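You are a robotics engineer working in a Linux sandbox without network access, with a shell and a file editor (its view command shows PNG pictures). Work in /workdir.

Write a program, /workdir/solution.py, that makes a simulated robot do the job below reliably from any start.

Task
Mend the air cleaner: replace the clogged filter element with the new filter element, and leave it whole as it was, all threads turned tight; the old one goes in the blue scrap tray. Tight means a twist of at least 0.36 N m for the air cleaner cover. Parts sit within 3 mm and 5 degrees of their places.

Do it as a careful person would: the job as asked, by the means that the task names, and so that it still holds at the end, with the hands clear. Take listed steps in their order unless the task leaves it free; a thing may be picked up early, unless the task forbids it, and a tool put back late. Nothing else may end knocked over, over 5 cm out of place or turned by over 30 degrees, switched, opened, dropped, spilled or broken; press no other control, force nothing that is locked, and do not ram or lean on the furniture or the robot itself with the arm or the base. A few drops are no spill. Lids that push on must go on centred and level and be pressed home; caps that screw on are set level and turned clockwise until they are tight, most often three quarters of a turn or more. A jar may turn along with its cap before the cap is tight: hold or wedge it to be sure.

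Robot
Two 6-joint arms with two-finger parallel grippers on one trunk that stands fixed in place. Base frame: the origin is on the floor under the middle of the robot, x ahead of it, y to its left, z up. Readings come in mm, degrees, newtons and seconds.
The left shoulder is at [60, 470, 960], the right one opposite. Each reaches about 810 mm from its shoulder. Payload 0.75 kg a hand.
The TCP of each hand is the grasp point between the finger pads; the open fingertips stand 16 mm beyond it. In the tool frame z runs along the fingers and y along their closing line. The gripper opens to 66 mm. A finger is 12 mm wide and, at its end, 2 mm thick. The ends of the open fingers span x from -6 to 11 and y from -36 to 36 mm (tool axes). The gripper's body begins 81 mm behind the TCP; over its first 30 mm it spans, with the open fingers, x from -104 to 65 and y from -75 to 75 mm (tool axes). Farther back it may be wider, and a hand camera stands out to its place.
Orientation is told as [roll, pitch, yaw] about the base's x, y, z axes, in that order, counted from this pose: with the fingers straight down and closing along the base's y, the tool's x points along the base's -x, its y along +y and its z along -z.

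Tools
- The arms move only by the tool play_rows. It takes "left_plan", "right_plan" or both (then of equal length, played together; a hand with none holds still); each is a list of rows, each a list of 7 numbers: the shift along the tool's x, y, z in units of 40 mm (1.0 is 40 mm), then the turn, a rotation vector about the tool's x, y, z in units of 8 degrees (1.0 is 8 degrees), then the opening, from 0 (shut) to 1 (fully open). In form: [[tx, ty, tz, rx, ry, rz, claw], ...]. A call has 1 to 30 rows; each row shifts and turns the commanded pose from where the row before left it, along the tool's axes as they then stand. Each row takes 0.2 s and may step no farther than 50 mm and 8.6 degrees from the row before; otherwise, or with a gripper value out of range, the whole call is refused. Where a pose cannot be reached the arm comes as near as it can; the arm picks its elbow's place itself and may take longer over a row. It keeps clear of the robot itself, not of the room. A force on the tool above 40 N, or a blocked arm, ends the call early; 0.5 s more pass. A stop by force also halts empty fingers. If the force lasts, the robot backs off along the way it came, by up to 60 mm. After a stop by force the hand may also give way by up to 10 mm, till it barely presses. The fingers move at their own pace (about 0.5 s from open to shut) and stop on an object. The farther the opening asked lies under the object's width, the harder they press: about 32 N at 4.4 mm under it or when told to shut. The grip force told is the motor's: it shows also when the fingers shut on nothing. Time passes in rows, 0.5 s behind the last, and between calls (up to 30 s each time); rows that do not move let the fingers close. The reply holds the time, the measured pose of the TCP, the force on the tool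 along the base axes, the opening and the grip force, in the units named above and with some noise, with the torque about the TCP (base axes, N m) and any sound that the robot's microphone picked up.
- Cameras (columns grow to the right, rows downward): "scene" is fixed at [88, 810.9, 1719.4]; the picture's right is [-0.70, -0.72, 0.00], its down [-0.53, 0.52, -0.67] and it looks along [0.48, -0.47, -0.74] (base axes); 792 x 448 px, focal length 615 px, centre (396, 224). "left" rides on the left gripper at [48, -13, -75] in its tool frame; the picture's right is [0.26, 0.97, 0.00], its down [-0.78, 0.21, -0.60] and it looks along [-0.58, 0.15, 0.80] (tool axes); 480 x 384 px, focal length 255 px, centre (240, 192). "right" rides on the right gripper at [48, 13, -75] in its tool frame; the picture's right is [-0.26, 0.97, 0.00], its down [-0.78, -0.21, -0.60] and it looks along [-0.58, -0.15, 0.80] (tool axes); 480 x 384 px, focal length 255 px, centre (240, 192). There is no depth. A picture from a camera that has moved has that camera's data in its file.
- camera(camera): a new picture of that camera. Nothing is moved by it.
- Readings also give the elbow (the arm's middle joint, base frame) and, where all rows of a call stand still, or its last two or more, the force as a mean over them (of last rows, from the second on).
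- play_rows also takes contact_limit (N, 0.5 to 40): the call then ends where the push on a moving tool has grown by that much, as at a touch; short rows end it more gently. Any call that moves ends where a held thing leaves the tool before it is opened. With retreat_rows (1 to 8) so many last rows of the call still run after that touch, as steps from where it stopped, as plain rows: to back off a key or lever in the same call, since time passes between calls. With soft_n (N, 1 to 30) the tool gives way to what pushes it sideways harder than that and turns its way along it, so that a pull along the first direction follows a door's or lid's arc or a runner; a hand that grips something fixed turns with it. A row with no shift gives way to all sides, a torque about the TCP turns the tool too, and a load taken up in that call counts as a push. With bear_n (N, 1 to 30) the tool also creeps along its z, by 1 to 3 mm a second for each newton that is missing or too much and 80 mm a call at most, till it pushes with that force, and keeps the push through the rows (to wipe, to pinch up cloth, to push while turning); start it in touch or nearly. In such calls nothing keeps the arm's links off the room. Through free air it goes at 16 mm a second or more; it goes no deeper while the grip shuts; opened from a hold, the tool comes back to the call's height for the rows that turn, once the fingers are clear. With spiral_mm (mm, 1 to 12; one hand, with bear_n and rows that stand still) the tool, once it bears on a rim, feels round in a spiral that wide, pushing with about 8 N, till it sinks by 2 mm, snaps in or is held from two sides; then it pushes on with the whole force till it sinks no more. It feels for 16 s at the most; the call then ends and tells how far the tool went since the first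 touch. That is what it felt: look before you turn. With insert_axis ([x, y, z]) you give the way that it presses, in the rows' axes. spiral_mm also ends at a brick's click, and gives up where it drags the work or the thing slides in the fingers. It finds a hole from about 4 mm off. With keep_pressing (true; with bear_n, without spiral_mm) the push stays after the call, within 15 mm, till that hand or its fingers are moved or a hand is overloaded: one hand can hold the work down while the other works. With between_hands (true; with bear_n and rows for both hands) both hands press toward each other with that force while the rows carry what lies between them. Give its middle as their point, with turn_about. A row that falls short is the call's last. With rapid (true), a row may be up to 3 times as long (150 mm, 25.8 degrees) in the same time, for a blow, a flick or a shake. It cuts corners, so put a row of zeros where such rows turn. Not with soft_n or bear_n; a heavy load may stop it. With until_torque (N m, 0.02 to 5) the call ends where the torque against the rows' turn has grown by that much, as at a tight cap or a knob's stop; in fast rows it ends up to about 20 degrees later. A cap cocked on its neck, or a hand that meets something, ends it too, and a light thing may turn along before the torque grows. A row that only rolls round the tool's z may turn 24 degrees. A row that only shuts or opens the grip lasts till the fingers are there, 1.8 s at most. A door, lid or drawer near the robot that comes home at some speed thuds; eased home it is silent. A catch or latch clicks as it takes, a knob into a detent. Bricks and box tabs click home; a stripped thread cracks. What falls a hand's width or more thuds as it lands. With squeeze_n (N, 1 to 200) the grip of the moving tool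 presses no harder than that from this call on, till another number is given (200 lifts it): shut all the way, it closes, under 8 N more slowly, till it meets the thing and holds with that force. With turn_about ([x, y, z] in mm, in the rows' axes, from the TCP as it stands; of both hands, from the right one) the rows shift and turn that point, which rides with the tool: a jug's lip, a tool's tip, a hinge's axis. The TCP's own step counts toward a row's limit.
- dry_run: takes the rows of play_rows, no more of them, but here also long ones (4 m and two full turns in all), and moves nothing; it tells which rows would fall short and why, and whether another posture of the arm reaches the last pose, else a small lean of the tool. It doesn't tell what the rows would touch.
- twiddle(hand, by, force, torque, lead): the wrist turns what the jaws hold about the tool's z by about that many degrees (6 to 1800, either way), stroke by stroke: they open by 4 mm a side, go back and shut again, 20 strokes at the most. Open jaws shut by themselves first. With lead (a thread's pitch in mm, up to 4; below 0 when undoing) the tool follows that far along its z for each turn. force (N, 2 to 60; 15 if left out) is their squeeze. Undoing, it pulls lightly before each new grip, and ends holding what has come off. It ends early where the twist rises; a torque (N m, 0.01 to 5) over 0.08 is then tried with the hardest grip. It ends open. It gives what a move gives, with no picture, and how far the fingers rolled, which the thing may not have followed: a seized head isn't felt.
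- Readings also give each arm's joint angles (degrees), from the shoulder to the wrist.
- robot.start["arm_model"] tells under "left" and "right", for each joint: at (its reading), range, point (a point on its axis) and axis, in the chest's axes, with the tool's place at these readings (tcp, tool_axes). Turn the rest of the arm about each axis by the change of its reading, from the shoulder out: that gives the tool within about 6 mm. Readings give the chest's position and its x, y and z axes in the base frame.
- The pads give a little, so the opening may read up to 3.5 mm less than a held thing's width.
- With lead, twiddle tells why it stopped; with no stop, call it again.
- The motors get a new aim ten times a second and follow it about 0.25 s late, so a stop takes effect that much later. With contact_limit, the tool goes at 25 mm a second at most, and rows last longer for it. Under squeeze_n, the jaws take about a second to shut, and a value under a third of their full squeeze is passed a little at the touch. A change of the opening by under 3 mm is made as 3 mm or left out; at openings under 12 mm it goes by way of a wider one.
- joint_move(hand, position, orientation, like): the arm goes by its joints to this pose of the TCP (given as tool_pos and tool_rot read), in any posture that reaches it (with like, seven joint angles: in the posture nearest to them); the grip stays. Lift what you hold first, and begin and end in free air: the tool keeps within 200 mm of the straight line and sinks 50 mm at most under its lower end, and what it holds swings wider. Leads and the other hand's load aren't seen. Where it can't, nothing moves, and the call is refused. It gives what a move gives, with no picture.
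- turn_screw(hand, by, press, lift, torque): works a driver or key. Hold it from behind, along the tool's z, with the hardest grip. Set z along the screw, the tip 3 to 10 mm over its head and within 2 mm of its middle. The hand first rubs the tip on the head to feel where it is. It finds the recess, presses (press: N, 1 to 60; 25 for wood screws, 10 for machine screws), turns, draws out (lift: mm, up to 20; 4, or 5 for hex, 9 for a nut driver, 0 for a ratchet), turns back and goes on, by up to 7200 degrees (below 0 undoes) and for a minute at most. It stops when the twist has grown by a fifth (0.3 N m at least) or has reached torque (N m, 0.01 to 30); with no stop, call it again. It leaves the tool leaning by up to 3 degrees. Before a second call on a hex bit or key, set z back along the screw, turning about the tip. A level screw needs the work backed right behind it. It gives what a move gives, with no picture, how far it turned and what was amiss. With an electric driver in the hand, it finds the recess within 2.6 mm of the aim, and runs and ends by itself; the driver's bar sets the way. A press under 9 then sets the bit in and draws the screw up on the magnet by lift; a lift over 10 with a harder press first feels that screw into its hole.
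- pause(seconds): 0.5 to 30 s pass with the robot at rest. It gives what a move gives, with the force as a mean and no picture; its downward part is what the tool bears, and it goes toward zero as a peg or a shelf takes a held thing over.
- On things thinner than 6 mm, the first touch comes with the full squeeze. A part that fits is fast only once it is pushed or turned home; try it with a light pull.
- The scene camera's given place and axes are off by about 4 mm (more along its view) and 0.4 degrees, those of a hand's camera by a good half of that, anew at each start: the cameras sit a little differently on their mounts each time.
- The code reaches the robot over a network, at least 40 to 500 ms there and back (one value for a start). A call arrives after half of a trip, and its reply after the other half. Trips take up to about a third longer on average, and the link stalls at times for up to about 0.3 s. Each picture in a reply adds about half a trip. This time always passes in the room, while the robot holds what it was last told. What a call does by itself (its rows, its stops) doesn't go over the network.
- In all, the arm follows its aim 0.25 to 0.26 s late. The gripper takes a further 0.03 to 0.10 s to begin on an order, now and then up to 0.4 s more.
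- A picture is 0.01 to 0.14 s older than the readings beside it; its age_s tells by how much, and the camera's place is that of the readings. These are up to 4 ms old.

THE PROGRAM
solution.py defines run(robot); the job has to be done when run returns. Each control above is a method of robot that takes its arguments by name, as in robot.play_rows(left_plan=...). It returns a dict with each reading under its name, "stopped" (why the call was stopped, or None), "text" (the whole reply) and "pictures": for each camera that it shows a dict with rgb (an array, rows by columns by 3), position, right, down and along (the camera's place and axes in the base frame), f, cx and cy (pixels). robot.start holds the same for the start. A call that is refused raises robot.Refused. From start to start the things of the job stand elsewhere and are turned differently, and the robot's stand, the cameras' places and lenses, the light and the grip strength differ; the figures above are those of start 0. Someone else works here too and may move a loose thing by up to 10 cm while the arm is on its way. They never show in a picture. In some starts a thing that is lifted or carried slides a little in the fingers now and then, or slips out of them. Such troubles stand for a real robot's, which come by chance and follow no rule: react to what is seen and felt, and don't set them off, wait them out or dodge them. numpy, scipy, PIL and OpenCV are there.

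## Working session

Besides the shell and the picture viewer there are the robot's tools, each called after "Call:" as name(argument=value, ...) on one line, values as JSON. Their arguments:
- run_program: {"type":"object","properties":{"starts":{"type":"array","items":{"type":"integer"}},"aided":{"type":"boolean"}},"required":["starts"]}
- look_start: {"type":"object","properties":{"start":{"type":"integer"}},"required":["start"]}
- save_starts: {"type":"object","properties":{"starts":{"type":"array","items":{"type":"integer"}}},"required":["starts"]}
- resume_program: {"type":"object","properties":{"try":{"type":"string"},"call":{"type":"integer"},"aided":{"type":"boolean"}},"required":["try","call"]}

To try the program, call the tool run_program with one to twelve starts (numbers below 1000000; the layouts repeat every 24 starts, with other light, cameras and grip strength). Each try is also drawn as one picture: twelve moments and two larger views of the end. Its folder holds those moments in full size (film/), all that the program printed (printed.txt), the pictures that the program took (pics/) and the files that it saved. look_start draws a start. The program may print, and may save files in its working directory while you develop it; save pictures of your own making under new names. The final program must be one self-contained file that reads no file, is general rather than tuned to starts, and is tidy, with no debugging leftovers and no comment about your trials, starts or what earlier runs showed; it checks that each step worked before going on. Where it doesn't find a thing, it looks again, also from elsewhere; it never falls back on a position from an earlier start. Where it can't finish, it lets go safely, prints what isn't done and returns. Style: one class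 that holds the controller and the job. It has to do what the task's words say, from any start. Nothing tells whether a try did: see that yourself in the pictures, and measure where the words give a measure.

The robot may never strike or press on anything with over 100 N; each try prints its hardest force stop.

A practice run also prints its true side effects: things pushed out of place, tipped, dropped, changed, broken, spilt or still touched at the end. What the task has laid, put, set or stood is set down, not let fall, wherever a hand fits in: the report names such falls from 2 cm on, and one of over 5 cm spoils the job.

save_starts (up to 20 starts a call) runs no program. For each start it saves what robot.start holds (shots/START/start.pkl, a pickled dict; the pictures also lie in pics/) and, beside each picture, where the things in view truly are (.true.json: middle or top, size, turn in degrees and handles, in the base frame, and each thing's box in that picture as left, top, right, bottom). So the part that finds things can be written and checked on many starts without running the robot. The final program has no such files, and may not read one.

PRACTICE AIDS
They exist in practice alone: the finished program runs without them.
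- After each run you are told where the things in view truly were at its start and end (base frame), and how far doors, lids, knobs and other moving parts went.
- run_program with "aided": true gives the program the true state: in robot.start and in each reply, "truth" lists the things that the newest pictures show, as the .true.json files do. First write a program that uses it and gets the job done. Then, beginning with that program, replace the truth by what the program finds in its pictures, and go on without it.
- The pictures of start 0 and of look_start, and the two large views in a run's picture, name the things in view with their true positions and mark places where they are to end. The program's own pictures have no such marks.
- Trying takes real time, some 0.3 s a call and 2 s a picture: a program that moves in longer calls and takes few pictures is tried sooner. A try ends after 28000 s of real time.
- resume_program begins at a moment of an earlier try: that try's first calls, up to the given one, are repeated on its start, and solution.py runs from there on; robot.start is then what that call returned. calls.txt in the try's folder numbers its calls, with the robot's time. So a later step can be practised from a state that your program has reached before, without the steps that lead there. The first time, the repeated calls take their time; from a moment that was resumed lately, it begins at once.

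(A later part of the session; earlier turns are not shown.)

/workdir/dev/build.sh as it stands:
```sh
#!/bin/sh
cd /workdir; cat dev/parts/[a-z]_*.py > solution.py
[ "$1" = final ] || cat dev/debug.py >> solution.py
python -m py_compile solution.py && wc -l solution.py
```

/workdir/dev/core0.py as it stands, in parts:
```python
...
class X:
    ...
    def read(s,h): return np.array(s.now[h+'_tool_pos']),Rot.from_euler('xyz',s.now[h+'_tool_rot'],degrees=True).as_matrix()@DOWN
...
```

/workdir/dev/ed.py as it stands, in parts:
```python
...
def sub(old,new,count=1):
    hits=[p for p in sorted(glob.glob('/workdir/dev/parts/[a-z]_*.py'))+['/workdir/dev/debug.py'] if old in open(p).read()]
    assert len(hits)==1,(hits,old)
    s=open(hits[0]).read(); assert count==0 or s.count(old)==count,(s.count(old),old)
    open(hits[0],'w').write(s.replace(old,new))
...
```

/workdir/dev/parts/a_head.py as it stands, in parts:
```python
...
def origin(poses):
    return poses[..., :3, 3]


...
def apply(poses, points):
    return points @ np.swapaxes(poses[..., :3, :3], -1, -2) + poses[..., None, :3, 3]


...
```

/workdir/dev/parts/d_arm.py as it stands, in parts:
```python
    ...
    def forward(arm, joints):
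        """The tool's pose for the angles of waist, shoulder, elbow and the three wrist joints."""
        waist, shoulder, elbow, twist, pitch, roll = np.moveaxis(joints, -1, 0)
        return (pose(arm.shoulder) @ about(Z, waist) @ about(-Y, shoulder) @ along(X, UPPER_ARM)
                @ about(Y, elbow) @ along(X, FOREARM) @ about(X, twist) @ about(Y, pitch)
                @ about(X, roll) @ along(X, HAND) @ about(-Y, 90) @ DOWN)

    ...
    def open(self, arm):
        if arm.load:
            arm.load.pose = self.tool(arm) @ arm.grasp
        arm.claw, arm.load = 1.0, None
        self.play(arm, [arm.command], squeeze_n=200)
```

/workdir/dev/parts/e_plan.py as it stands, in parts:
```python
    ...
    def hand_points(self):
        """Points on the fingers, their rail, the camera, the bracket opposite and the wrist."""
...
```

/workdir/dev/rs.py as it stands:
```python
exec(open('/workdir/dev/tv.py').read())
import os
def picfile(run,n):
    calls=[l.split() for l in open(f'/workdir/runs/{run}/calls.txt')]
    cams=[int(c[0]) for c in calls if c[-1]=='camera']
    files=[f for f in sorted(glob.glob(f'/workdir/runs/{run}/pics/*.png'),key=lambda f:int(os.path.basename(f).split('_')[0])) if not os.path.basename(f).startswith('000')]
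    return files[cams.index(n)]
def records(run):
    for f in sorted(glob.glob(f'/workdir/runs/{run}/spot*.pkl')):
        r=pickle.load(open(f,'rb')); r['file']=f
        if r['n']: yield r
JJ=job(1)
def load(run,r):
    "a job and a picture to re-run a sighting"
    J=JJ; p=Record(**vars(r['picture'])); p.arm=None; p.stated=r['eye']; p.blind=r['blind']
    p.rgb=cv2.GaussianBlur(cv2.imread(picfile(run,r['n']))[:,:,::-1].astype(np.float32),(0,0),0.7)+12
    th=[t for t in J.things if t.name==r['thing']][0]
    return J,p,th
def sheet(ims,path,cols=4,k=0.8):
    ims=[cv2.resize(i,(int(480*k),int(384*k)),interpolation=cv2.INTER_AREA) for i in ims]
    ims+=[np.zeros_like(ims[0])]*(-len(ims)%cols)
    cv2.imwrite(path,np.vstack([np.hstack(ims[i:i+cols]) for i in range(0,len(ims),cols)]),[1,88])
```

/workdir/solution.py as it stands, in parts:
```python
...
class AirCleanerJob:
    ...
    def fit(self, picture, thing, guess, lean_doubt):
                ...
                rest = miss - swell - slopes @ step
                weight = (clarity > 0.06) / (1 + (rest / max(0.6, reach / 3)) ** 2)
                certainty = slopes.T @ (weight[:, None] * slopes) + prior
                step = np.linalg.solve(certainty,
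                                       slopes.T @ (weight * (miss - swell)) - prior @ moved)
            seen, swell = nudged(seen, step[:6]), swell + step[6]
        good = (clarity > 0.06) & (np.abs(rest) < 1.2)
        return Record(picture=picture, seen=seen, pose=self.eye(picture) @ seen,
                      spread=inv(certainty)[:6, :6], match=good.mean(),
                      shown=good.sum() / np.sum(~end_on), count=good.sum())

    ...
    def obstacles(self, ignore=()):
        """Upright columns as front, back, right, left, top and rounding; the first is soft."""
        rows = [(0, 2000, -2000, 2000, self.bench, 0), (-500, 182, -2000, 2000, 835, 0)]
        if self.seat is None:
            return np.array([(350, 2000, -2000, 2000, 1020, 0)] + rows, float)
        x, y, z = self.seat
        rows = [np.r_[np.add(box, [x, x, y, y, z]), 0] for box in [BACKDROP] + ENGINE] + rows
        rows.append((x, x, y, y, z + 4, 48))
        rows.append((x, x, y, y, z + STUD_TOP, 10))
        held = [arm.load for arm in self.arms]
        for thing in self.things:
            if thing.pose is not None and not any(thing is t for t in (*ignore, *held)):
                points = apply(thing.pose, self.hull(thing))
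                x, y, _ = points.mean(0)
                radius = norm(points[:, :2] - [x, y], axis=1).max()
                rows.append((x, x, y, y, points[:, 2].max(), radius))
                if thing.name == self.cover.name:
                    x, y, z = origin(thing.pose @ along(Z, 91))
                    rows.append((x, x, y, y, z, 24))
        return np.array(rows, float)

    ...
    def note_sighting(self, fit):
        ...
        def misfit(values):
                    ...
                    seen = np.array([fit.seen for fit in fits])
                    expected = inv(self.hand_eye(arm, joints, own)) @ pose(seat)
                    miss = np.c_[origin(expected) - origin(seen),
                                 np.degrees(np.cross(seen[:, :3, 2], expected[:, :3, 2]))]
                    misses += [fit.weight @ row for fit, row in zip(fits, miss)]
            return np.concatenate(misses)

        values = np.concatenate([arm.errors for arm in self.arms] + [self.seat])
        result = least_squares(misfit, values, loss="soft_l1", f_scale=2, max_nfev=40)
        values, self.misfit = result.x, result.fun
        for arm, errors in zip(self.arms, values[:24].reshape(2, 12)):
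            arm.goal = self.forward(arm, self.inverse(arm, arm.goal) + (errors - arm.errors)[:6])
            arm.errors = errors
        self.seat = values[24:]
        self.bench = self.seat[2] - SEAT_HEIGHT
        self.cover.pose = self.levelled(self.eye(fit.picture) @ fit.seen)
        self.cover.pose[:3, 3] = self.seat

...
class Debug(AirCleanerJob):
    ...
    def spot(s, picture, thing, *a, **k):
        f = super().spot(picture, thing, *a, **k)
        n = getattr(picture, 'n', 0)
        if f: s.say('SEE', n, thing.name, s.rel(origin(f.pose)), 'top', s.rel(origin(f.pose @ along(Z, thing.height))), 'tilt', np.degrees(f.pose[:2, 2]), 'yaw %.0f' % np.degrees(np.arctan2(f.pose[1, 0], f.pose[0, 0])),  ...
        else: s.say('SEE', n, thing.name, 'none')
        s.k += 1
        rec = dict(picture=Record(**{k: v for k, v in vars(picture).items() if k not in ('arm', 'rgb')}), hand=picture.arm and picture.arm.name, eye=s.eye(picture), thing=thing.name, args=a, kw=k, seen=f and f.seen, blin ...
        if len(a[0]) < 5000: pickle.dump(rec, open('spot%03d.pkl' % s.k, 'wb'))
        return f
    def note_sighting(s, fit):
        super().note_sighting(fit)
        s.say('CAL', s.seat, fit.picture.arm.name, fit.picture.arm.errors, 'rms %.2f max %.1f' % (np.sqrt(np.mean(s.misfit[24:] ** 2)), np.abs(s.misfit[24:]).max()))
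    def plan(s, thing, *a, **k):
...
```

```bash
cd /workdir; cat dev/ed.py; grep -n "" runs/021_start56/out.txt | sed -n '40,66p' | cut -c1-260; grep -v "^PLAN" runs/022_start6/out.txt | grep -E "^(STEP|TOUCH|HOLD|LAG)|shut" | cut -c1-170 | tail -32
```

```text
import glob
def sub(old,new,count=1):
    hits=[p for p in sorted(glob.glob('/workdir/dev/parts/[a-z]_*.py'))+['/workdir/dev/debug.py'] if old in open(p).read()]
    assert len(hits)==1,(hits,old)
    s=open(hits[0]).read(); assert count==0 or s.count(old)==count,(s.count(old),old)
    open(hits[0],'w').write(s.replace(old,new))
def fn(name,new):
    "replace a whole method"
    import re
    hits=[p for p in sorted(glob.glob('/workdir/dev/parts/[a-z]_*.py')) if f'    def {name}(' in open(p).read()]
    assert len(hits)==1,(hits,name)
    s=open(hits[0]).read()
    m=re.search(r'(    @staticmethod\n)?    def %s\(.*?(?=^    def |^    @|^    # ---|^\ndef |\Z)'%name,s,re.S|re.M)
    open(hits[0],'w').write(s[:m.start()]+(new.strip('\n')+'\n\n' if new else '')+s[m.end():])
40:SEE 19 cover [-49.7 405.9 -72. ] top [-115.3  412.6  -71.2] tilt [-57.    5.8] yaw -91 m 0.97 s 0.45 n 28 y 0.00 sd [ 0.3  1.4  3.5  4.3 10.8  8.1]
41:  20 l slide/approach/pick/put_cover_on t436 [-135.7  421.6    1.8] err [ 0.1  0.5  0.6 -0.2  0.1  0.3] trim [ 1.2 -0.5  0. ] j7 -168 F [0.9, 0.2, 3.6] Tz 0.01 w 65.6 0.1
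42:  21 l slide/approach/pick/put_cover_on t437 [-135.5  419.1   -9.7] err [ 0.5 -0.4  0.2  0.2  0.2 -0.2] trim [ 1.1 -0.8  0. ] j7 -170 F [0.8, 0.5, 3.5] Tz 0.01 w 65.6 0.0
43:  22 l slide/approach/pick/put_cover_on t438 [-135.8  419.1  -22.1] err [ 0.5  1.1 -1.  -0.3 -0.1  0.3] trim [ 0.7 -0.6  0. ] j7 -170 F [0.4, 0.2, 4.0] Tz -0.09 w 65.6 0.0
44:  23 l settle/approach/pick/put_cover_on t439 [-136.7  417.7  -22.6] err [-0.4 -0.3 -1.5  0.1  0.1 -0. ] trim [ 0.4 -1.4  0. ] j7 -171 F [-0.8, 0.9, 0.7] Tz 0.08 w 65.6 0.1
45:SEE 24 cover [-49.9 406.1 -72.6] top [-115.5  412.9  -71.7] tilt [-57.    5.9] yaw -91 m 0.93 s 0.43 n 26 y 0.00 sd [ 0.3  0.4  1.5  3.5 11.4  8.3]
46:PLAN cover left cost 53.4 lean 83 from [-49.9 406.1 -72.6] to [ -86.5 -117.6  -96.3]
47:PLAN cover left cost 53.4 lean 83 from [-49.9 406.1 -72.6] to [ -87.1 -179.7  -96.3]
48:PLAN cover left cost 33.4 lean 90 from [-49.9 406.1 -72.6] to [-92.4  99.8 -96.3]
49:PLAN cover left cost 63.3 lean 83 from [-49.9 406.1 -72.6] to [-86.8 -56.2 -96.3]
50:PLAN cover left cost 25.6 lean 90 from [-49.9 406.1 -72.6] to [  62.9  421.5 -104.5]
51:PLAN cover left cost 24.9 lean 90 from [-49.9 406.1 -72.6] to [  11.7  461.5 -104.5]
52:PLAN cover left cost 26.4 lean 90 from [-49.9 406.1 -72.6] to [  80.1  361.5 -104.5]
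53:PLAN cover left cost 25.7 lean 90 from [-49.9 406.1 -72.6] to [  80.1  481.5 -104.5]
54:PLAN cover left cost 53.4 lean 83 from [-49.9 406.1 -72.6] to [ -86.5 -117.6  -96.3]
55:PLAN cover left cost 33.4 lean 90 from [-49.9 406.1 -72.6] to [-92.4  99.8 -96.3]
56:  25 l travel/approach/pick/put_cover_on t442 [-137.9  437.     8.3] err [-4.  -0.1 -2.4  0.3  0.5 -0. ] trim [0. 0. 0.] j7 -147 F [-3.8, -2.6, -1.0] Tz 0.02 w 65.6 0.0
57:SEE 26 cover [-49.4 406.4 -71.7] top [-115.   412.9  -71.2] tilt [-57.    5.6] yaw -93 m 0.96 s 0.44 n 27 y 0.00 sd [0.3 0.7 1.7 2.6 7.  5.5]
58:  27 l slide/approach/pick/put_cover_on t443 [-133.2  435.5    1.3] err [ 1.2  1.9  1.7 -0.2  0.2  0. ] trim [2.8 0.1 1.7] j7 -146 F [-0.2, 0.9, 2.9] Tz -0.12 w 65.6 0.0
59:  28 l slide/approach/pick/put_cover_on t445 [-134.   430.    -9.5] err [ 0.9 -0.2  1.9 -0.2 -0.4 -0. ] trim [ 2.  -1.2  1.7] j7 -147 F [2.0, 1.5, 3.1] Tz -0.11 w 65.6 0.1
60:  29 l slide/approach/pick/put_cover_on t446 [-135.6  426.8  -21.2] err [-0.3  0.   1.2 -0.   0.2  0.1] trim [ 1.3 -1.1  1.7] j7 -147 F [1.4, 1.3, 1.9] Tz -0.07 w 65.6 0.1
61:SEE 30 cover [-49.4 406.7 -72.2] top [-115.1  413.1  -71.5] tilt [-57.    5.6] yaw -93 m 0.97 s 0.45 n 28 y 0.00 sd [ 0.3  0.3  1.1  3.9 11.2  8.1]
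62:LAG [ 0.  0.  0. -0.  0.  0.] rows 2 joints [-13.9, -9.3, 0.0, 153.3, 22.2, 44.1, 144.7] "pper_width: 66.0\nright_finger_force: 0.0\nright_joint angles: [-16.6, -21.6, 0.0, 102.7, -2.0, 98.5, 3.5]\nright_elbow: [7.0, -453.8, 1261.0]\nleft joints allow a tur
63:     [  13.7   88.1  142.   -22.2   44.1 -144.8]
64:     [  13.3   87.3  142.3  -22.6   42.8 -144.6]
65:  31 l slide/approach/pick/put_cover_on t447 [-135.   425.2  -25. ] err [-0. -0. -0.  0. -0. -0.] trim [0. 0. 0.] j7 -147 F [0.7, 0.6, 3.7] Tz -0.07 w 65.6 0.0 left hand out of reach, approached as far as the arm can: row 2 (row 2: the arm would meet the ro
66:STEP put_cover_on
TOUCH -0.5
  206 r shut/pick/fit_new_element t312 [  46.  -208.5  -65.1] err [ 1.  -0.7  0.6 -0.1  0.2 -0.1] trim [ 1.  -4.2 -3.6] j7 -62 F [-3.4, -4.9, 3.4] Tz 0.07 w 56.4 12.9
HOLD True [ 1.1 -0.  46.7] change [-0.4  0.4  0.5 -0.5  1.2 -0.3]
HOLD True [ 1.1 -0.1 46.6] change [-0.2 -0.5 -0.2  0.4 -0.3  0.3]
TOUCH -1.8
STEP LAID new element [-0.7  0.4  0.5]
  257 r shut/pick/fit_new_element/fit_new_el t376 [ -21.4 -269.5  -83.6] err [-1.5 -1.2 -0.8 -0.1  0.3  0.1] trim [-1.2 -5.7 -3.9] j7 -166 F [-0.3, 1.0, 3.0] Tz -0.05 w 5
HOLD True [ 0.9  0.1 45.7] change [ 0.2 -1.3 -0.2  0.9  1.   1.5]
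HOLD True [ 0.8  0.2 45.8] change [-0.1  0.  -0.   0.  -0.1  0. ]
TOUCH 0.5
  302 r shut/pick/fit_new_element/fit_new_el t432 [ -23.4 -269.7  -67.8] err [ 0.1 -1.8 -1.1 -0.1 -0.3 -0. ] trim [ 0.8 -5.1 -5.2] j7 166 F [-3.4, -4.1, 3.1] Tz 0.1 w 56.
HOLD True [ 2.1  0.2 44.5] change [ 0.9 -0.  -1.9 -0.2 -0.6  0.1]
HOLD True [ 2.1  0.2 44.5] change [ 0.1  0.  -0.  -0.   0.   0. ]
TOUCH -0.2
STEP put_cover_on
  359 l shut/pick/put_cover_on t510 [-62.  255.5 -72.2] err [ 0.4 -0.3  0.3 -0.1  0.2 -0.2] trim [-6.5  1.3 -3. ] j7 -38 F [0.8, 1.6, 8.3] Tz -0.11 w 44.6 33.1
HOLD True [ 4.2 -1.9 87.6] change [-19.3   3.1  22.7 -10.7 -22.5  -7.4]
HOLD True [ 4.5 -2.  87.7] change [-0.4  0.7  0.5 -2.1 -0.7 -1.8]
TOUCH -2.5
  407 l shut/pick/put_cover_on t568 [-21.6 428.4 -23.3] err [-0.3 -1.   0.1 -0.1  0.  -0. ] trim [-5.1  1.6 -2.5] j7 32 F [-1.1, -0.2, 2.1] Tz -0.05 w 11.0 33.5
HOLD True [-0.5 -0.3 91.8] change [-2.2  1.1 -1.  -0.8 -1.6  0.6]
HOLD True [-0.5 -0.2 91.9] change [-0.2 -0.3  0.1  0.2 -0.2  0. ]
TOUCH -0.5
  440 l shut/grip_wing/screw_down/put_cover_ t616 [-0.5 -0.1 96.1] err [-0.5 -0.1 -0.  -0.1  0.2  0. ] trim [-3.  -2.5 -1. ] j7 -88 F [-3.7, 6.3, -0.1] Tz 0.03 w 11.0 33.
  446 l shut/grip_wing/screw_down/put_cover_ t628 [-0.7 -0.3 95.5] err [-0.7 -0.3 -0.3  0.3  0.1  0.1] trim [-2.5 -2.  -1. ] j7 -88 F [-1.9, 2.7, 2.5] Tz -0.05 w 11.0 33.
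  452 l shut/grip_wing/screw_down/put_cover_ t641 [-0.6 -0.  95. ] err [-0.6 -0.  -0.2  0.2  0.2  0.2] trim [-2.9 -1.9 -1. ] j7 -88 F [-1.2, 2.0, 1.7] Tz -0.03 w 11.0 33.
  458 l shut/grip_wing/screw_down/put_cover_ t654 [-0.2 -0.1 94.2] err [-0.2 -0.1 -0.4  0.1  0.1  0.3] trim [-3.  -1.8 -1. ] j7 -88 F [-1.0, 3.1, 1.4] Tz 0.02 w 11.0 32.9
  464 l shut/grip_wing/screw_down/put_cover_ t667 [-0.6 -0.3 93.8] err [-0.6 -0.3 -0.3  0.1  0.2  0.1] trim [-2.5 -1.2 -1. ] j7 -88 F [-2.2, 1.7, -1.0] Tz 0.04 w 11.0 32.
  470 l shut/grip_wing/screw_down/put_cover_ t679 [-0.   0.4 93.2] err [-0.   0.4 -0.6  0.1 -0.   0.3] trim [-2.5 -1.3 -1. ] j7 -88 F [-2.1, 3.3, 0.4] Tz 0.02 w 11.0 33.3
  476 l shut/grip_wing/screw_down/put_cover_ t692 [-0.3  0.2 92.7] err [-0.3  0.2 -0.6  0.1  0.   0.4] trim [-2.4 -1.5 -1. ] j7 -88 F [-3.1, 3.5, 0.2] Tz 0.07 w 11.0 32.6
STEP scrap_old_element
STEP clear_hands
```

```bash
cd /workdir/dev; cat t8.py; cat > t10.py <<'E'
exec(open('/workdir/dev/rs.py').read())
J=JJ; arm=J.arms[0]
for j in ([13.9,88.5,142,-22.2,44.1,-144.7],[13.3,87.3,142.3,-22.6,42.8,-144.6]):
    t=J.forward(arm,np.array(j)); P=apply(t,J.hand_points())
    print(origin(t), t[:3,2], t[:3,0])
    r=norm(P[:,:2]-[60,470],axis=1); i=np.argsort(r)[:5]; print(np.c_[r[i],P[i]])
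    low=P[P[:,2]<860]; print(low[np.argsort(low[:,0])[:4]])
E
python t10.py; sed -n '62p' ../runs/021_start56/out.txt | cut -c1-700; grep -m3 "^CAL" ../runs/019_start56/out.txt | tail -1 | cut -c1-100
```

```text
exec(open('/workdir/dev/tv.py').read())
J=job(8); T=truth(8); J.seat=T['cover']; J.tray.pose=pose(T['tray']); arm=J.arms[0]; th=J.cover
th.pose=pose(np.array([283.,449,781]))@about(Z,174)@about(Y,90)@along(Z,-33)
sp=about(Z,np.arange(0,360,12))
for lean in (60,75,82.5,90,97):
  for flip in (0,180):
    tools=th.pose@sp@along(Z,88)@about(-Y,lean)@DOWN@about(Z,flip)
    c=J.handling(arm,th,tools,th.pose); 
    for i in {c.argmin(), int(np.argmin(tools[:,2,2]))}:
        t=tools[i]
        print(lean,flip,i,'c %.0f'%c[i],'z',t[:3,2],'J',J.inverse(arm,t),'span %.0f'%norm(J.wrist(arm,t)),'e',[int(J.effort(arm,np.array([x]),[th])[0]) for x in (t,along(Z,50)@t,t@along(-Z,50))])
[236.  459.4 832.6] [-0.  -0.3 -1. ] [ 1.  -0.1 -0. ]
[[ 59.8 119.5 476.7 955.5]
 [ 72.8 132.7 467.9 928.6]
 [ 84.8 123.2 526.5 941.1]
 [ 90.1 136.5 517.7 914.1]
 [108.9 168.9 467.9 938. ]]
[[229.9 425.9 845.3]
 [230.  500.5 843.3]
 [234.5 418.1 847.4]
 [235.  420.3 827.2]]
[235.4 457.8 827.7] [-0.  -0.3 -1. ] [ 1.  -0.1 -0. ]
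[[ 59.8 119.5 475.1 951.3]
 [ 72.7 132.6 466.3 924.3]
 [ 83.8 123.3 524.9 936.9]
 [ 89.2 136.4 516.1 909.8]
 [108.9 168.8 466.3 933.5]]
[[224.3 430.  858.5]
 [224.5 504.6 856.7]
 [229.3 424.4 840.4]
 [229.5 499.  838.6]]
LAG [ 0.  0.  0. -0.  0.  0.] rows 2 joints [-13.9, -9.3, 0.0, 153.3, 22.2, 44.1, 144.7] "pper_width: 66.0\nright_finger_force: 0.0\nright_joint angles: [-16.6, -21.6, 0.0, 102.7, -2.0, 98.5, 3.5]\nright_elbow: [7.0, -453.8, 1261.0]\nleft joints allow a turn about the tool's z of: [320.0, -30.0]\nchest position: [0.0, 0.1, 959.9]\nchest axes: [[1.0, 0.0, 0.0], [0.0, 1.0, 0.0], [0.0, 0.0, 1.0]]"
CAL [361.5  48.2 847.4] right [ 0.  -0.6  0.2  2.   0.6 -3.1  0.2 -0.8 -0.9  0.2 -0.  -0.1] rms 0.45
```

```bash
cd /workdir/dev; cat > e1.py <<'E'
from ed import *
sub("""(-500, 182, -2000, 2000, 835, 0)]
""","""(-500, 182, -2000, 2000, 835, 0)]
        rows += [(x, x, y, y, z + 50, 62) for x, y, z in (arm.shoulder for arm in self.arms)]
""")
sub("""                      spread=inv(certainty)[:6, :6], match=good.mean(),
                      shown=good.sum() / np.sum(~end_on), count=good.sum())""",
"""                      spread=inv(certainty)[:6, :6], match=good.mean(),
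                      shown=good.sum() / np.sum(~end_on))""")
sub("""        result = least_squares(misfit, values, loss="soft_l1", f_scale=2, max_nfev=40)
        values, self.misfit = result.x, result.fun
""","""        values = least_squares(misfit, values, loss="soft_l1", f_scale=2, max_nfev=40).x
""")
sub("""'m %.2f s %.2f n %d y %.2f' % (f.match, f.shown, f.count, 0)""","""'m %.2f s %.2f' % (f.match, f.shown)""")
sub(""", 'rms %.2f max %.1f' % (np.sqrt(np.mean(s.misfit[24:] ** 2)), np.abs(s.misfit[24:]).max()))""",")")
E
PYTHONPATH=. python e1.py; ./build.sh; cat resume_dbg.py; cat resume_dbg.py >> ../solution.py
```

```text
1370 solution.py


# ---- resume helper (practice only)
class Resume(Debug):
    def take_stock(s):
        s.seat = np.array([371.8, 37.6, 853.3]); s.bench = s.seat[2] - SEAT_HEIGHT
        s.arms[1].errors = np.array([0, -0.1, 0.5, 1.9, 0.8, -3.3, 0, -2.1, -2, 0.2, 0, 0])
        s.arms[0].errors = np.array([-1.7, -0.2, 0, 2.8, -2.1, -2.4, -1.2, -0.8, 1.8, 0.3, 0, 0])
        for a in s.arms: a.goal = s.tool(a); a.adrift = True
        s.near = s.arms[0]; s.as_found = pose(s.seat, [0, 0, 90])
        s.new.pose = pose(s.seat - 2 * Z); s.old.pose = pose(s.seat + [20.9, 206.2, -110.6]); s.tray.pose = pose([389, 248, 740], [0, 0, -60])
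        s.cover.pose = pose(s.seat + [5, 387, -113]); s.cover.lost = True
        s.steps[1:] = [s.put_cover_on, s.scrap_old_element, s.clear_hands]


def run(robot):
    class R:
        Refused = robot.Refused
        def __getattr__(s, k): return getattr(robot, k)
    r = R(); st = dict(robot.start)
    st['pictures'] = {c: robot.camera(camera=c)['pictures'][c] for c in ('scene', 'left', 'right')}
    r.start = st
    job = Resume(r); job.n = 3
    try:
        job.run()
    except Exception:
        job.say(traceback.format_exc()); print(traceback.format_exc()[-600:])
```

Call:
resume_program(try="019_start56", call=281)

```text
start 56: the program ran to its end; ended at 642 s after 173 calls; force stops 0; side effects: none; picture: runs/023_start56/film.png
truly, at the start (base frame, mm): new filter element middle [358.0, -148.0, 771.0], turned -43.0 degrees; air cleaner cover middle [370.0, 40.0, 900.0], turned -90.0 degrees; intake scrap top [389.0, 248.0, 744.0], turned -60.0 degrees; blue scrap tray middle [389.0, 248.0, 755.0], turned -60.0 degrees
truly, at the end (base frame, mm): air cleaner cover middle [370.0, 40.0, 900.0], turned 88.0 degrees; clogged filter element middle [388.0, 247.0, 775.0], turned -136.0 degrees
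Done: the new element is in, the cover tight, the old element in the tray.
```

```bash
cd /workdir; dev/build.sh; cp solution.py dev/good_023.py; awk 'length>100{print FILENAME": "FNR": "length}' dev/parts/*.py; python -m pyflakes solution.py 2>&1 | head
```

```text
1370 solution.py
python3.13: No module named pyflakes
```

Call:
run_program(starts=[101,103,104,105,107,110,111,114,116,117,119,122])

```text
start 101: the program ran to its end; ended at 597 s after 364 calls; force stops 0; side effects: none; picture: runs/024_start101/film.png
truly, at the start (base frame, mm): new filter element middle [321.0, -203.0, 771.0], turned -136.0 degrees; air cleaner cover middle [370.0, 40.0, 900.0], turned -90.0 degrees; intake scrap top [435.0, 205.0, 744.0], turned -69.0 degrees; blue scrap tray middle [435.0, 205.0, 755.0], turned -69.0 degrees
truly, at the end (base frame, mm): air cleaner cover middle [370.0, 40.0, 900.0], turned 87.0 degrees; clogged filter element middle [436.0, 204.0, 775.0], turned 175.0 degrees; intake scrap top [435.0, 205.0, 744.0], turned -69.0 degrees
Done: the new element is in, the cover tight, the old element in the tray.

start 103: the program ran to its end; ended at 522 s after 357 calls; force stops 0; side effects: none; picture: runs/024_start103/film.png
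truly, at the start (base frame, mm): new filter element middle [353.0, -155.0, 771.0], turned -7.0 degrees; air cleaner cover middle [370.0, 90.0, 900.0], turned -90.0 degrees; intake scrap top [400.0, 235.0, 744.0], turned -122.0 degrees; blue scrap tray middle [400.0, 235.0, 755.0], turned -122.0 degrees
truly, at the end (base frame, mm): air cleaner cover middle [370.0, 90.0, 900.0], turned 87.0 degrees; clogged filter element middle [401.0, 234.0, 775.0], turned -162.0 degrees; intake scrap top [400.0, 235.0, 744.0], turned -122.0 degrees
Done: the new element is in, the cover tight, the old element in the tray.

start 104: the program ran to its end; ended at 588 s after 368 calls; force stops 0; side effects: none; picture: runs/024_start104/film.png
truly, at the start (base frame, mm): new filter element middle [358.0, -148.0, 771.0], turned -43.0 degrees; air cleaner cover middle [370.0, 40.0, 900.0], turned -90.0 degrees; intake scrap top [389.0, 248.0, 744.0], turned -60.0 degrees; blue scrap tray middle [389.0, 248.0, 755.0], turned -60.0 degrees
truly, at the end (base frame, mm): air cleaner cover middle [370.0, 40.0, 900.0], turned 87.0 degrees; clogged filter element middle [392.0, 246.0, 775.0], turned -137.0 degrees; intake scrap top [389.0, 248.0, 744.0], turned -60.0 degrees
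Done: the new element is in, the cover tight, the old element in the tray.

start 105: the program ran to its end; ended at 562 s after 349 calls; force stops 0; side effects: none; picture: runs/024_start105/film.png
truly, at the start (base frame, mm): new filter element middle [276.0, -174.0, 771.0], turned 22.0 degrees; air cleaner cover middle [370.0, 40.0, 900.0], turned -90.0 degrees; intake scrap top [383.0, 253.0, 744.0], turned -52.0 degrees; blue scrap tray middle [383.0, 253.0, 755.0], turned -52.0 degrees
truly, at the end (base frame, mm): air cleaner cover middle [370.0, 40.0, 900.0], turned 83.0 degrees; clogged filter element middle [382.0, 251.0, 775.0], turned -137.0 degrees; intake scrap top [383.0, 253.0, 744.0], turned -52.0 degrees
Done: the new element is in, the cover tight, the old element in the tray.

start 107: the program ran to its end; ended at 587 s after 366 calls; force stops 0; side effects: none; picture: runs/024_start107/film.png
truly, at the start (base frame, mm): new filter element middle [409.0, -143.0, 771.0], turned 45.0 degrees; air cleaner cover middle [370.0, 40.0, 900.0], turned -90.0 degrees; intake scrap top [383.0, 236.0, 744.0], turned -118.0 degrees; blue scrap tray middle [383.0, 236.0, 755.0], turned -118.0 degrees
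truly, at the end (base frame, mm): air cleaner cover middle [370.0, 40.0, 900.0], turned 86.0 degrees; clogged filter element middle [383.0, 236.0, 775.0], turned 54.0 degrees; intake scrap top [383.0, 236.0, 744.0], turned -118.0 degrees
Done: the new element is in, the cover tight, the old element in the tray.

start 110: the program ran to its end; ended at 1683 s after 503 calls; force stops 0; side effects: intake cover on the floor; picture: runs/024_start110/film.png
truly, at the start (base frame, mm): new filter element middle [481.0, -295.0, 771.0], turned -92.0 degrees; air cleaner cover middle [420.0, 40.0, 900.0], turned -90.0 degrees; intake scrap top [411.0, 164.0, 744.0], turned -97.0 degrees
truly, at the end (base frame, mm): new filter element middle [481.0, -295.0, 771.0], turned -92.0 degrees; clogged filter element middle [420.0, 40.0, 883.0], turned -90.0 degrees; intake scrap top [411.0, 164.0, 744.0], turned -97.0 degrees
Setback: the cover slipped out of the left hand.
Setback: the cover is nowhere to be seen.
Setback: no hand can get at the cover.
Setback: no hand can get at the cover.
Setback: no hand can get at the cover.
Setback: the cover is nowhere to be seen.
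Setback: the cover is nowhere to be seen.
Setback: the cover is nowhere to be seen.
Setback: the cover is nowhere to be seen.
Setback: the cover is nowhere to be seen.
Not done: take cover off, scrap old element, fit new element, put cover on

start 111: the program ran to its end; ended at 514 s after 383 calls; force stops 0; side effects: none; picture: runs/024_start111/film.png
truly, at the start (base frame, mm): new filter element middle [321.0, -202.0, 771.0], turned -87.0 degrees; air cleaner cover middle [370.0, 40.0, 900.0], turned -90.0 degrees; intake scrap top [455.0, 179.0, 744.0], turned -53.0 degrees; blue scrap tray middle [455.0, 179.0, 755.0], turned -53.0 degrees
truly, at the end (base frame, mm): air cleaner cover middle [370.0, 40.0, 900.0], turned 35.0 degrees; clogged filter element middle [455.0, 179.0, 775.0], turned -66.0 degrees; intake scrap top [455.0, 179.0, 744.0], turned -53.0 degrees
Done: the new element is in, the cover tight, the old element in the tray.

start 114: the program ran to its end; ended at 517 s after 357 calls; force stops 0; side effects: none; picture: runs/024_start114/film.png
truly, at the start (base frame, mm): new filter element middle [425.0, -123.0, 771.0], turned -33.0 degrees; air cleaner cover middle [370.0, 40.0, 900.0], turned -90.0 degrees; intake scrap top [356.0, 315.0, 744.0], turned -96.0 degrees; blue scrap tray middle [356.0, 315.0, 755.0], turned -96.0 degrees; air cleaner leaflet middle [567.0, 419.0, 873.0], turned -92.0 degrees
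truly, at the end (base frame, mm): air cleaner cover middle [370.0, 40.0, 900.0], turned 88.0 degrees; clogged filter element middle [358.0, 314.0, 775.0], turned 42.0 degrees; intake scrap top [356.0, 315.0, 744.0], turned -96.0 degrees; air cleaner leaflet middle [567.0, 419.0, 873.0], turned -92.0 degrees; blue scrap tray middle [356.0, 315.0, 755.0], turned -96.0 degrees
Done: the new element is in, the cover tight, the old element in the tray.

start 116: the program ran to its end; ended at 522 s after 350 calls; force stops 0; side effects: none; picture: runs/024_start116/film.png
truly, at the start (base frame, mm): new filter element middle [455.0, -138.0, 771.0], turned -119.0 degrees; air cleaner cover middle [420.0, 140.0, 900.0], turned -90.0 degrees; intake scrap top [390.0, 310.0, 744.0], turned -58.0 degrees; blue scrap tray middle [390.0, 310.0, 755.0], turned -58.0 degrees
truly, at the end (base frame, mm): air cleaner cover middle [420.0, 140.0, 900.0], turned 88.0 degrees; clogged filter element middle [391.0, 309.0, 775.0], turned -126.0 degrees; intake scrap top [390.0, 310.0, 744.0], turned -58.0 degrees; blue scrap tray middle [390.0, 310.0, 755.0], turned -58.0 degrees
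Done: the new element is in, the cover tight, the old element in the tray.

start 117: the program ran to its end; ended at 478 s after 360 calls; force stops 0; side effects: none; picture: runs/024_start117/film.png
truly, at the start (base frame, mm): new filter element middle [419.0, -215.0, 771.0], turned 26.0 degrees; air cleaner cover middle [420.0, 40.0, 900.0], turned -90.0 degrees; intake scrap top [381.0, 212.0, 744.0], turned -78.0 degrees; blue scrap tray middle [381.0, 212.0, 755.0], turned -78.0 degrees
truly, at the end (base frame, mm): air cleaner cover middle [420.0, 40.0, 900.0], turned 87.0 degrees; clogged filter element middle [381.0, 208.0, 775.0], turned -114.0 degrees; intake scrap top [381.0, 212.0, 744.0], turned -78.0 degrees
Done: the new element is in, the cover tight, the old element in the tray.

start 119: the program ran to its end; ended at 528 s after 361 calls; force stops 0; side effects: none; picture: runs/024_start119/film.png
truly, at the start (base frame, mm): new filter element middle [315.0, -122.0, 771.0], turned 34.0 degrees; air cleaner cover middle [370.0, 40.0, 900.0], turned -90.0 degrees; intake scrap top [373.0, 256.0, 744.0], turned -96.0 degrees; blue scrap tray middle [373.0, 256.0, 755.0], turned -96.0 degrees
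truly, at the end (base frame, mm): air cleaner cover middle [370.0, 40.0, 900.0], turned 87.0 degrees; clogged filter element middle [375.0, 255.0, 775.0], turned -138.0 degrees; intake scrap top [373.0, 256.0, 744.0], turned -96.0 degrees; air cleaner leaflet middle [622.0, 427.0, 873.0], turned -102.0 degrees
Done: the new element is in, the cover tight, the old element in the tray.

start 122: the program ran to its end; ended at 484 s after 346 calls; force stops 0; side effects: none; picture: runs/024_start122/film.png
truly, at the start (base frame, mm): new filter element middle [511.0, -83.0, 771.0], turned 1.0 degrees; air cleaner cover middle [370.0, -160.0, 900.0], turned -90.0 degrees; intake scrap top [343.0, 94.0, 744.0], turned -71.0 degrees; blue scrap tray middle [343.0, 94.0, 755.0], turned -71.0 degrees
truly, at the end (base frame, mm): air cleaner cover middle [370.0, -160.0, 900.0], turned -93.0 degrees; clogged filter element middle [340.0, 95.0, 775.0], turned 26.0 degrees
Done: the new element is in, the cover tight, the old element in the tray.
```

```bash
cd /workdir/runs; n=$(grep -n "^STEP" 024_start110/out.txt | head -1 | cut -d: -f1); sed -n "$((n-14)),$((n+14))p" 024_start110/out.txt | cut -c1-250; grep -E "^SEE [0-9]+ cover \[" 024_start110/out.txt | awk '$2>135' | head -12 | cut -c1-150; echo; grep -E "screw_down" 024_start111/out.txt | grep -vE "^ +[0-9]+ l (slide|settle|open)" | tail -34 | cut -c1-230 | sed -E 's/err \[[^]]*\] trim \[[^]]*\]//'
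```

```text
  100 l comes_free/unscrew/take_cover_off t162 [ -3.4   4.1 104.5] err [ -1.1   1.3 -12.4   0.3   0.2   0.1] trim [-2.4 -0.8 11.2] j7 -91 F [14.8, -17.3, 3.3] Tz 0.0 w 11.0 33.1
LAG [-0.9 -2.6 28.8 -3.  -1.3 -0.1] rows 3 joints [47.8, 45.6, 0.0, 35.5, 4.0, 100.2, 89.9] "er_width: 66.0\nright_finger_force: 0.1\nright_joint angles: [-16.3, -21.1, 0.0, 102.3, -1.3, 97.7, 0.1]\nright_elbow: [10.0, -455.0, 1261.0]\nleft joints al
     [-47.7  35.   24.5  -5.   99.3 -90. ]
     [-47.7  35.   23.4  -5.  100.2 -90. ]
     [-47.7  35.1  22.2  -5.  101.  -90. ]
  101 l lift/take_cover_off t163 [ -3.9   4.9 119.6] err [-0.6  0.9 -9.3  0.6  0.5  0.2] trim [-1.6 -1.7 19.9] j7 -91 F [0.7, -0.8, -5.0] Tz 0.02 w 11.0 32.7
LAG [-1.6 -1.4 28.2 -3.  -1.4  0.1] rows 2 joints [47.8, 44.8, 0.0, 33.7, 4.1, 101.4, 89.7] "er_width: 66.0\nright_finger_force: 0.0\nright_joint angles: [-16.3, -21.1, 0.0, 102.3, -1.3, 97.7, 0.1]\nright_elbow: [10.0, -455.0, 1261.0]\nleft joints al
  102 l lift/take_cover_off t164 [ -3.9   4.2 136.1] err [ 0.5 -1.  -4.6  0.3  0.3 -0.1] trim [-1.2 -2.4 24. ] j7 -91 F [3.9, -4.2, -3.1] Tz 0.0 w 11.0 32.6
  103 l lift/take_cover_off t165 [ -4.3   4.6 152. ] err [ 1.  -1.8 -0.6 -0.3 -0.2  0. ] trim [-1.5 -1.7 24. ] j7 -91 F [12.2, -14.4, 1.8] Tz 0.0 w 11.0 32.8
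  104 l lift/take_cover_off t166 [ -6.2   7.2 163.9] err [ 0.2 -0.4 -0.6 -0.3 -0.1  0. ] trim [-2.2 -0.5 24. ] j7 -91 F [14.5, -16.4, 5.2] Tz -0.04 w 11.0 33.3
  105 l lift/take_cover_off t167 [ -7.8   8.6 172.3] err [-0.4 -0.3 -4.   0.4  0.4 -0.1] trim [-2.4 -0.2 24. ] j7 -91 F [1.9, -1.4, -6.0] Tz 0.04 w 11.0 32.7
  106 l lift/take_cover_off t168 [ -7.9   9.3 188.3] err [ 0.7 -1.   0.2 -0.2 -0.3 -0.2] trim [-2.1  0.  24. ] j7 -90 F [14.0, -14.3, 4.9] Tz -0.06 w 11.0 32.6
  107 l lift/take_cover_off t169 [ -9.3  11.2 200.4] err [ 0.6 -0.7  0.6 -0.2 -0.3 -0.1] trim [-2.6  0.8 24. ] j7 -90 F [13.4, -15.1, 4.9] Tz 0.03 w 11.0 32.7
  108 l travel/carry/put_aside/take_cover_of t175 [ 36.3 318.2  83.7] err [-0. -0. -0.  0.  0. -0.] trim [0. 0. 0.] j7 -10 F [-1.1, 0.0, -1.1] Tz -0.03 w 0.0 26.6 heard: thud stopped in row 17 (left hand): the held thing left the tool; the commanded 
STEP take_cover_off
  109 l open/let_go/recover/recover t176 [ 36.4 318.4  83.7] err [ 0.1  0.2  0.   0.1 -0.   0.1] trim [0. 0. 0.] j7 -10 F [1.6, -0.8, -0.1] Tz 0.03 w 65.8 0.0
  110 l settle/let_go/recover/recover t177 [ 35.1 318.7  87.8] err [-1.2  0.4 -5.9  0.3  0.8  0.1] trim [-0.1 -0.1  0. ] j7 -10 F [-1.7, 0.1, -4.7] Tz -0.02 w 65.8 0.2
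  111 l slide/let_go/recover/recover t178 [ 36.2 318.3 105.6] err [-0.1  0.3 -4.1  0.3  0.8  0.1] trim [ 0.8 -0.4  4.1] j7 -10 F [0.3, -0.9, -4.2] Tz 0.02 w 65.8 0.0
  112 l slide/let_go/recover/recover t180 [ 35.9 318.1 123.6] err [-0.5  0.3 -2.1 -0.   0.2 -0. ] trim [ 0.9 -0.6  7. ] j7 -10 F [0.1, 0.5, -4.9] Tz -0.01 w 65.8 0.0
  113 l slide/let_go/recover/recover t181 [ 36.4 317.8 141.1] err [ 0.1  0.2 -0.6 -0.   0.2  0.1] trim [ 1.2 -0.8  8.4] j7 -10 F [0.8, -0.4, -5.1] Tz -0.02 w 65.8 0.0
ANCHOR 114
  115 l travel/look_at/inspect/take_cover_of t184 [-24.3 336.9  57.3] err [-1.8  0.5 -7.4  0.4  1.3 -0.1] trim [0. 0. 0.] j7 0 F [8.4, -2.3, -0.9] Tz -0.01 w 65.8 0.1
SEE 116 cover none
SEE 116 cover none
SEE 116 cover none
  117 l travel/look_at/inspect/take_cover_of t187 [-132.   504.5  249. ] err [-0.4 -0.6 -7.  -0.4  1.2 -0. ] trim [0. 0. 0.] j7 -0 F [-0.2, 0.5, -4.7] Tz 0.05 w 65.8 0.0
  118 r travel/look_at/inspect/take_cover_of t194 [-46.9 147.6  49. ] err [-0.6 -0.9 -0.3 -0.8  0.   0.2] trim [0. 0. 0.] j7 -0 F [-8.0, -16.9, -0.1] Tz 0.01 w 66.0 0.0
SEE 119 cover none
SEE 119 cover none
SEE 144 cover [112.8 171.2 -97.7] top [112.9 171.7 -31.7] tilt [0.1 0.4] yaw 56 m 0.69 s 0.42 sd [ 4.   2.  13.5  1.8  4.3  3.7]
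SEE 152 cover [  95.8 -303.8 -227.2] top [  97.  -303.5 -161.2] tilt [1.1 0.3] yaw -17 m 0.77 s 0.77 sd [1.4 1.9 3.  1.  1.9 1.7]
SEE 176 cover [  62.7 -154.1  -75.7] top [  62.  -154.5   -9.7] tilt [-0.6 -0.3] yaw 110 m 0.70 s 0.42 sd [ 1.6  3.3 13.9  1.9  4.1  3.9]
SEE 186 cover [-197.5  326.2 -106.1] top [-197.9  328.3  -40.1] tilt [-0.3  1.9] yaw 144 m 0.65 s 0.42 sd [1.8 2.  4.2 1.4 1.2 1.4]
SEE 191 cover [-189.8  285.8  -67.2] top [-192.7  351.8  -68.8] tilt [-2.5 57.2] yaw -160 m 0.71 s 0.71 sd [ 0.7  1.1  1.8  5.4  1.7 10.3]
SEE 200 cover [-194.6  279.6  -64.4] top [-194.6  345.5  -66.2] tilt [-0.  57.3] yaw -170 m 0.66 s 0.66 sd [0.5 1.  1.4 2.2 0.9 4.6]
SEE 200 cover [-193.   280.5  -67. ] top [-195.3  346.4  -65.8] tilt [-1.9 57.3] yaw 8 m 0.63 s 0.63 sd [0.7 1.  1.6 4.4 1.3 9.1]
SEE 204 cover [-190.4  279.2  -71.8] top [-223.4  336.1  -77.4] tilt [-28.7  49.4] yaw -122 m 0.69 s 0.41 sd [ 0.5  1.5  2.7  1.7 11.6  3.8]
SEE 210 cover [-187.3  291.3  -71.6] top [-190.6  357.2  -69.7] tilt [-2.9 57.2] yaw 10 m 0.64 s 0.64 sd [0.7 1.  1.8 3.9 2.1 8. ]
SEE 214 cover [-175.4  289.   -66.6] top [-210.5  344.6  -71.7] tilt [-30.5  48.3] yaw 9 m 0.75 s 0.42 sd [ 0.5  1.1  1.6  1.2 11.1  4. ]
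SEE 220 cover [-192.2  281.3  -67.4] top [-194.   347.3  -66.9] tilt [-1.5 57.3] yaw 10 m 0.69 s 0.69 sd [0.6 0.9 1.5 3.  1.1 6.8]
SEE 224 cover [-195.2  273.4  -79.8] top [-229.5  329.6  -84.6] tilt [-29.7  48.8] yaw -4 m 0.70 s 0.44 sd [ 0.7  1.2  2.1  1.4 11.6  3.8]

  310 l roll/screw_down/put_cover_on t397 [-0.6  0.1 95.6]  j7 91 F [3.6, -7.2, 10.8] Tz 0.08 w 11.0 33.2
  312 l roll/screw_down/put_cover_on t402 [-0.3  0.8 93.7]  j7 -88 F [1.8, -3.1, 2.1] Tz 0.02 w 66.0 0.0
  322 l shut/grip_wing/screw_down/put_cover_ t410 [-0.9  0.2 94.1]  j7 -89 F [-4.0, 5.4, 0.3] Tz 0.0 w 20.6 32.6
  327 l shut/grip_wing/screw_down/put_cover_ t414 [-0.5  0.  99.3]  j7 -89 F [-3.3, 4.1, 0.0] Tz 0.0 w 11.0 33.7
  328 l roll/screw_down/put_cover_on t419 [ 0.5  0.9 98.8]  j7 91 F [1.2, -1.9, -0.4] Tz 0.06 w 11.0 33.0
  330 l roll/screw_down/put_cover_on t423 [ 1.2 -0.5 99. ]  j7 -88 F [8.9, -12.6, 2.8] Tz -0.01 w 65.8 0.0
  333 l shut/grip_wing/screw_down/put_cover_ t425 [ 0.6  0.7 96.2]  j7 -89 F [7.6, -12.2, 2.4] Tz 0.03 w 11.0 33.3
  334 l roll/screw_down/put_cover_on t431 [-0.4  0.5 95.7]  j7 91 F [3.8, -6.9, 0.6] Tz 0.07 w 11.0 32.2
  336 l roll/screw_down/put_cover_on t435 [-0.4  1.2 95.7]  j7 -88 F [-1.2, 1.7, -3.4] Tz 0.0 w 65.8 0.1
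  339 l shut/grip_wing/screw_down/put_cover_ t437 [ 0.3  0.7 99. ]  j7 -89 F [-0.1, -0.1, 0.4] Tz 0.0 w 11.0 32.7
  340 l roll/screw_down/put_cover_on t442 [-0.2  0.3 98.4]  j7 91 F [1.6, -2.6, 0.0] Tz 0.05 w 11.0 32.9
  342 l roll/screw_down/put_cover_on t446 [ 1.  -0.4 99.7]  j7 -88 F [1.9, -3.1, -0.2] Tz -0.04 w 65.5 0.0
  345 l shut/grip_wing/screw_down/put_cover_ t448 [ 0.5  0.9 98.6]  j7 -88 F [-2.8, 5.2, -0.4] Tz -0.04 w 11.0 32.6
  346 l roll/screw_down/put_cover_on t455 [-0.7  0.1 97.9]  j7 91 F [0.0, -0.2, -0.9] Tz 0.04 w 11.0 33.0
  348 l roll/screw_down/put_cover_on t459 [-0.4 -0.1 98.3]  j7 -88 F [-1.6, 3.1, -2.4] Tz -0.01 w 66.0 0.1
  351 l shut/grip_wing/screw_down/put_cover_ t461 [-0.4  0.4 98.1]  j7 -89 F [-4.9, 6.1, -0.9] Tz 0.04 w 11.0 32.6
  352 l roll/screw_down/put_cover_on t466 [ 0.4  0.9 97.4]  j7 91 F [-2.3, 2.7, 0.2] Tz 0.07 w 11.0 33.0
  354 l roll/screw_down/put_cover_on t470 [ 1.1 -0.2 97.9]  j7 -88 F [6.9, -9.9, 2.6] Tz 0.0 w 65.8 0.0
  357 l shut/grip_wing/screw_down/put_cover_ t472 [ 0.5  0.7 97.7]  j7 -89 F [3.0, -3.5, 0.4] Tz 0.01 w 11.0 33.2
  358 l roll/screw_down/put_cover_on t479 [-0.4  0.6 97.3]  j7 91 F [-2.5, 2.1, -0.3] Tz 0.08 w 11.0 32.7
  360 l roll/screw_down/put_cover_on t483 [-0.1  0.7 98.8]  j7 -88 F [0.2, -0.9, -1.0] Tz -0.03 w 65.8 0.0
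  365 l shut/grip_wing/screw_down/put_cover_ t487 [-0.1  0.6 97.2]  j7 -89 F [5.8, -7.6, 7.4] Tz 0.01 w 11.0 32.8
  366 l roll/screw_down/put_cover_on t493 [-0.   0.9 96.8]  j7 89 F [2.7, -4.7, 3.4] Tz -0.02 w 11.0 33.1 stopped in row 23 (left hand): the torque grew by the amount asked; the command
  367 l roll/pull_tight/screw_down/put_cover t494 [-0.   0.9 96.7]  j7 89 F [3.2, -5.6, 3.2] Tz 0.25 w 11.0 32.7
  368 l roll/pull_tight/screw_down/put_cover t495 [-0.   0.8 96.7]  j7 90 F [3.9, -6.2, 4.8] Tz 0.43 w 11.3 32.7
  369 l roll/pull_tight/screw_down/put_cover t495 [-0.2  0.7 96.8]  j7 91 F [4.6, -6.6, 4.8] Tz 0.54 w 11.3 32.6
  370 l roll/pull_tight/screw_down/put_cover t496 [-0.2  0.8 96.8]  j7 93 F [3.3, -7.6, 5.0] Tz 0.61 w 11.3 33.6
  371 l roll/pull_tight/screw_down/put_cover t497 [-0.2  0.8 96.8]  j7 94 F [2.6, -6.5, 3.4] Tz 0.72 w 11.5 32.8
```

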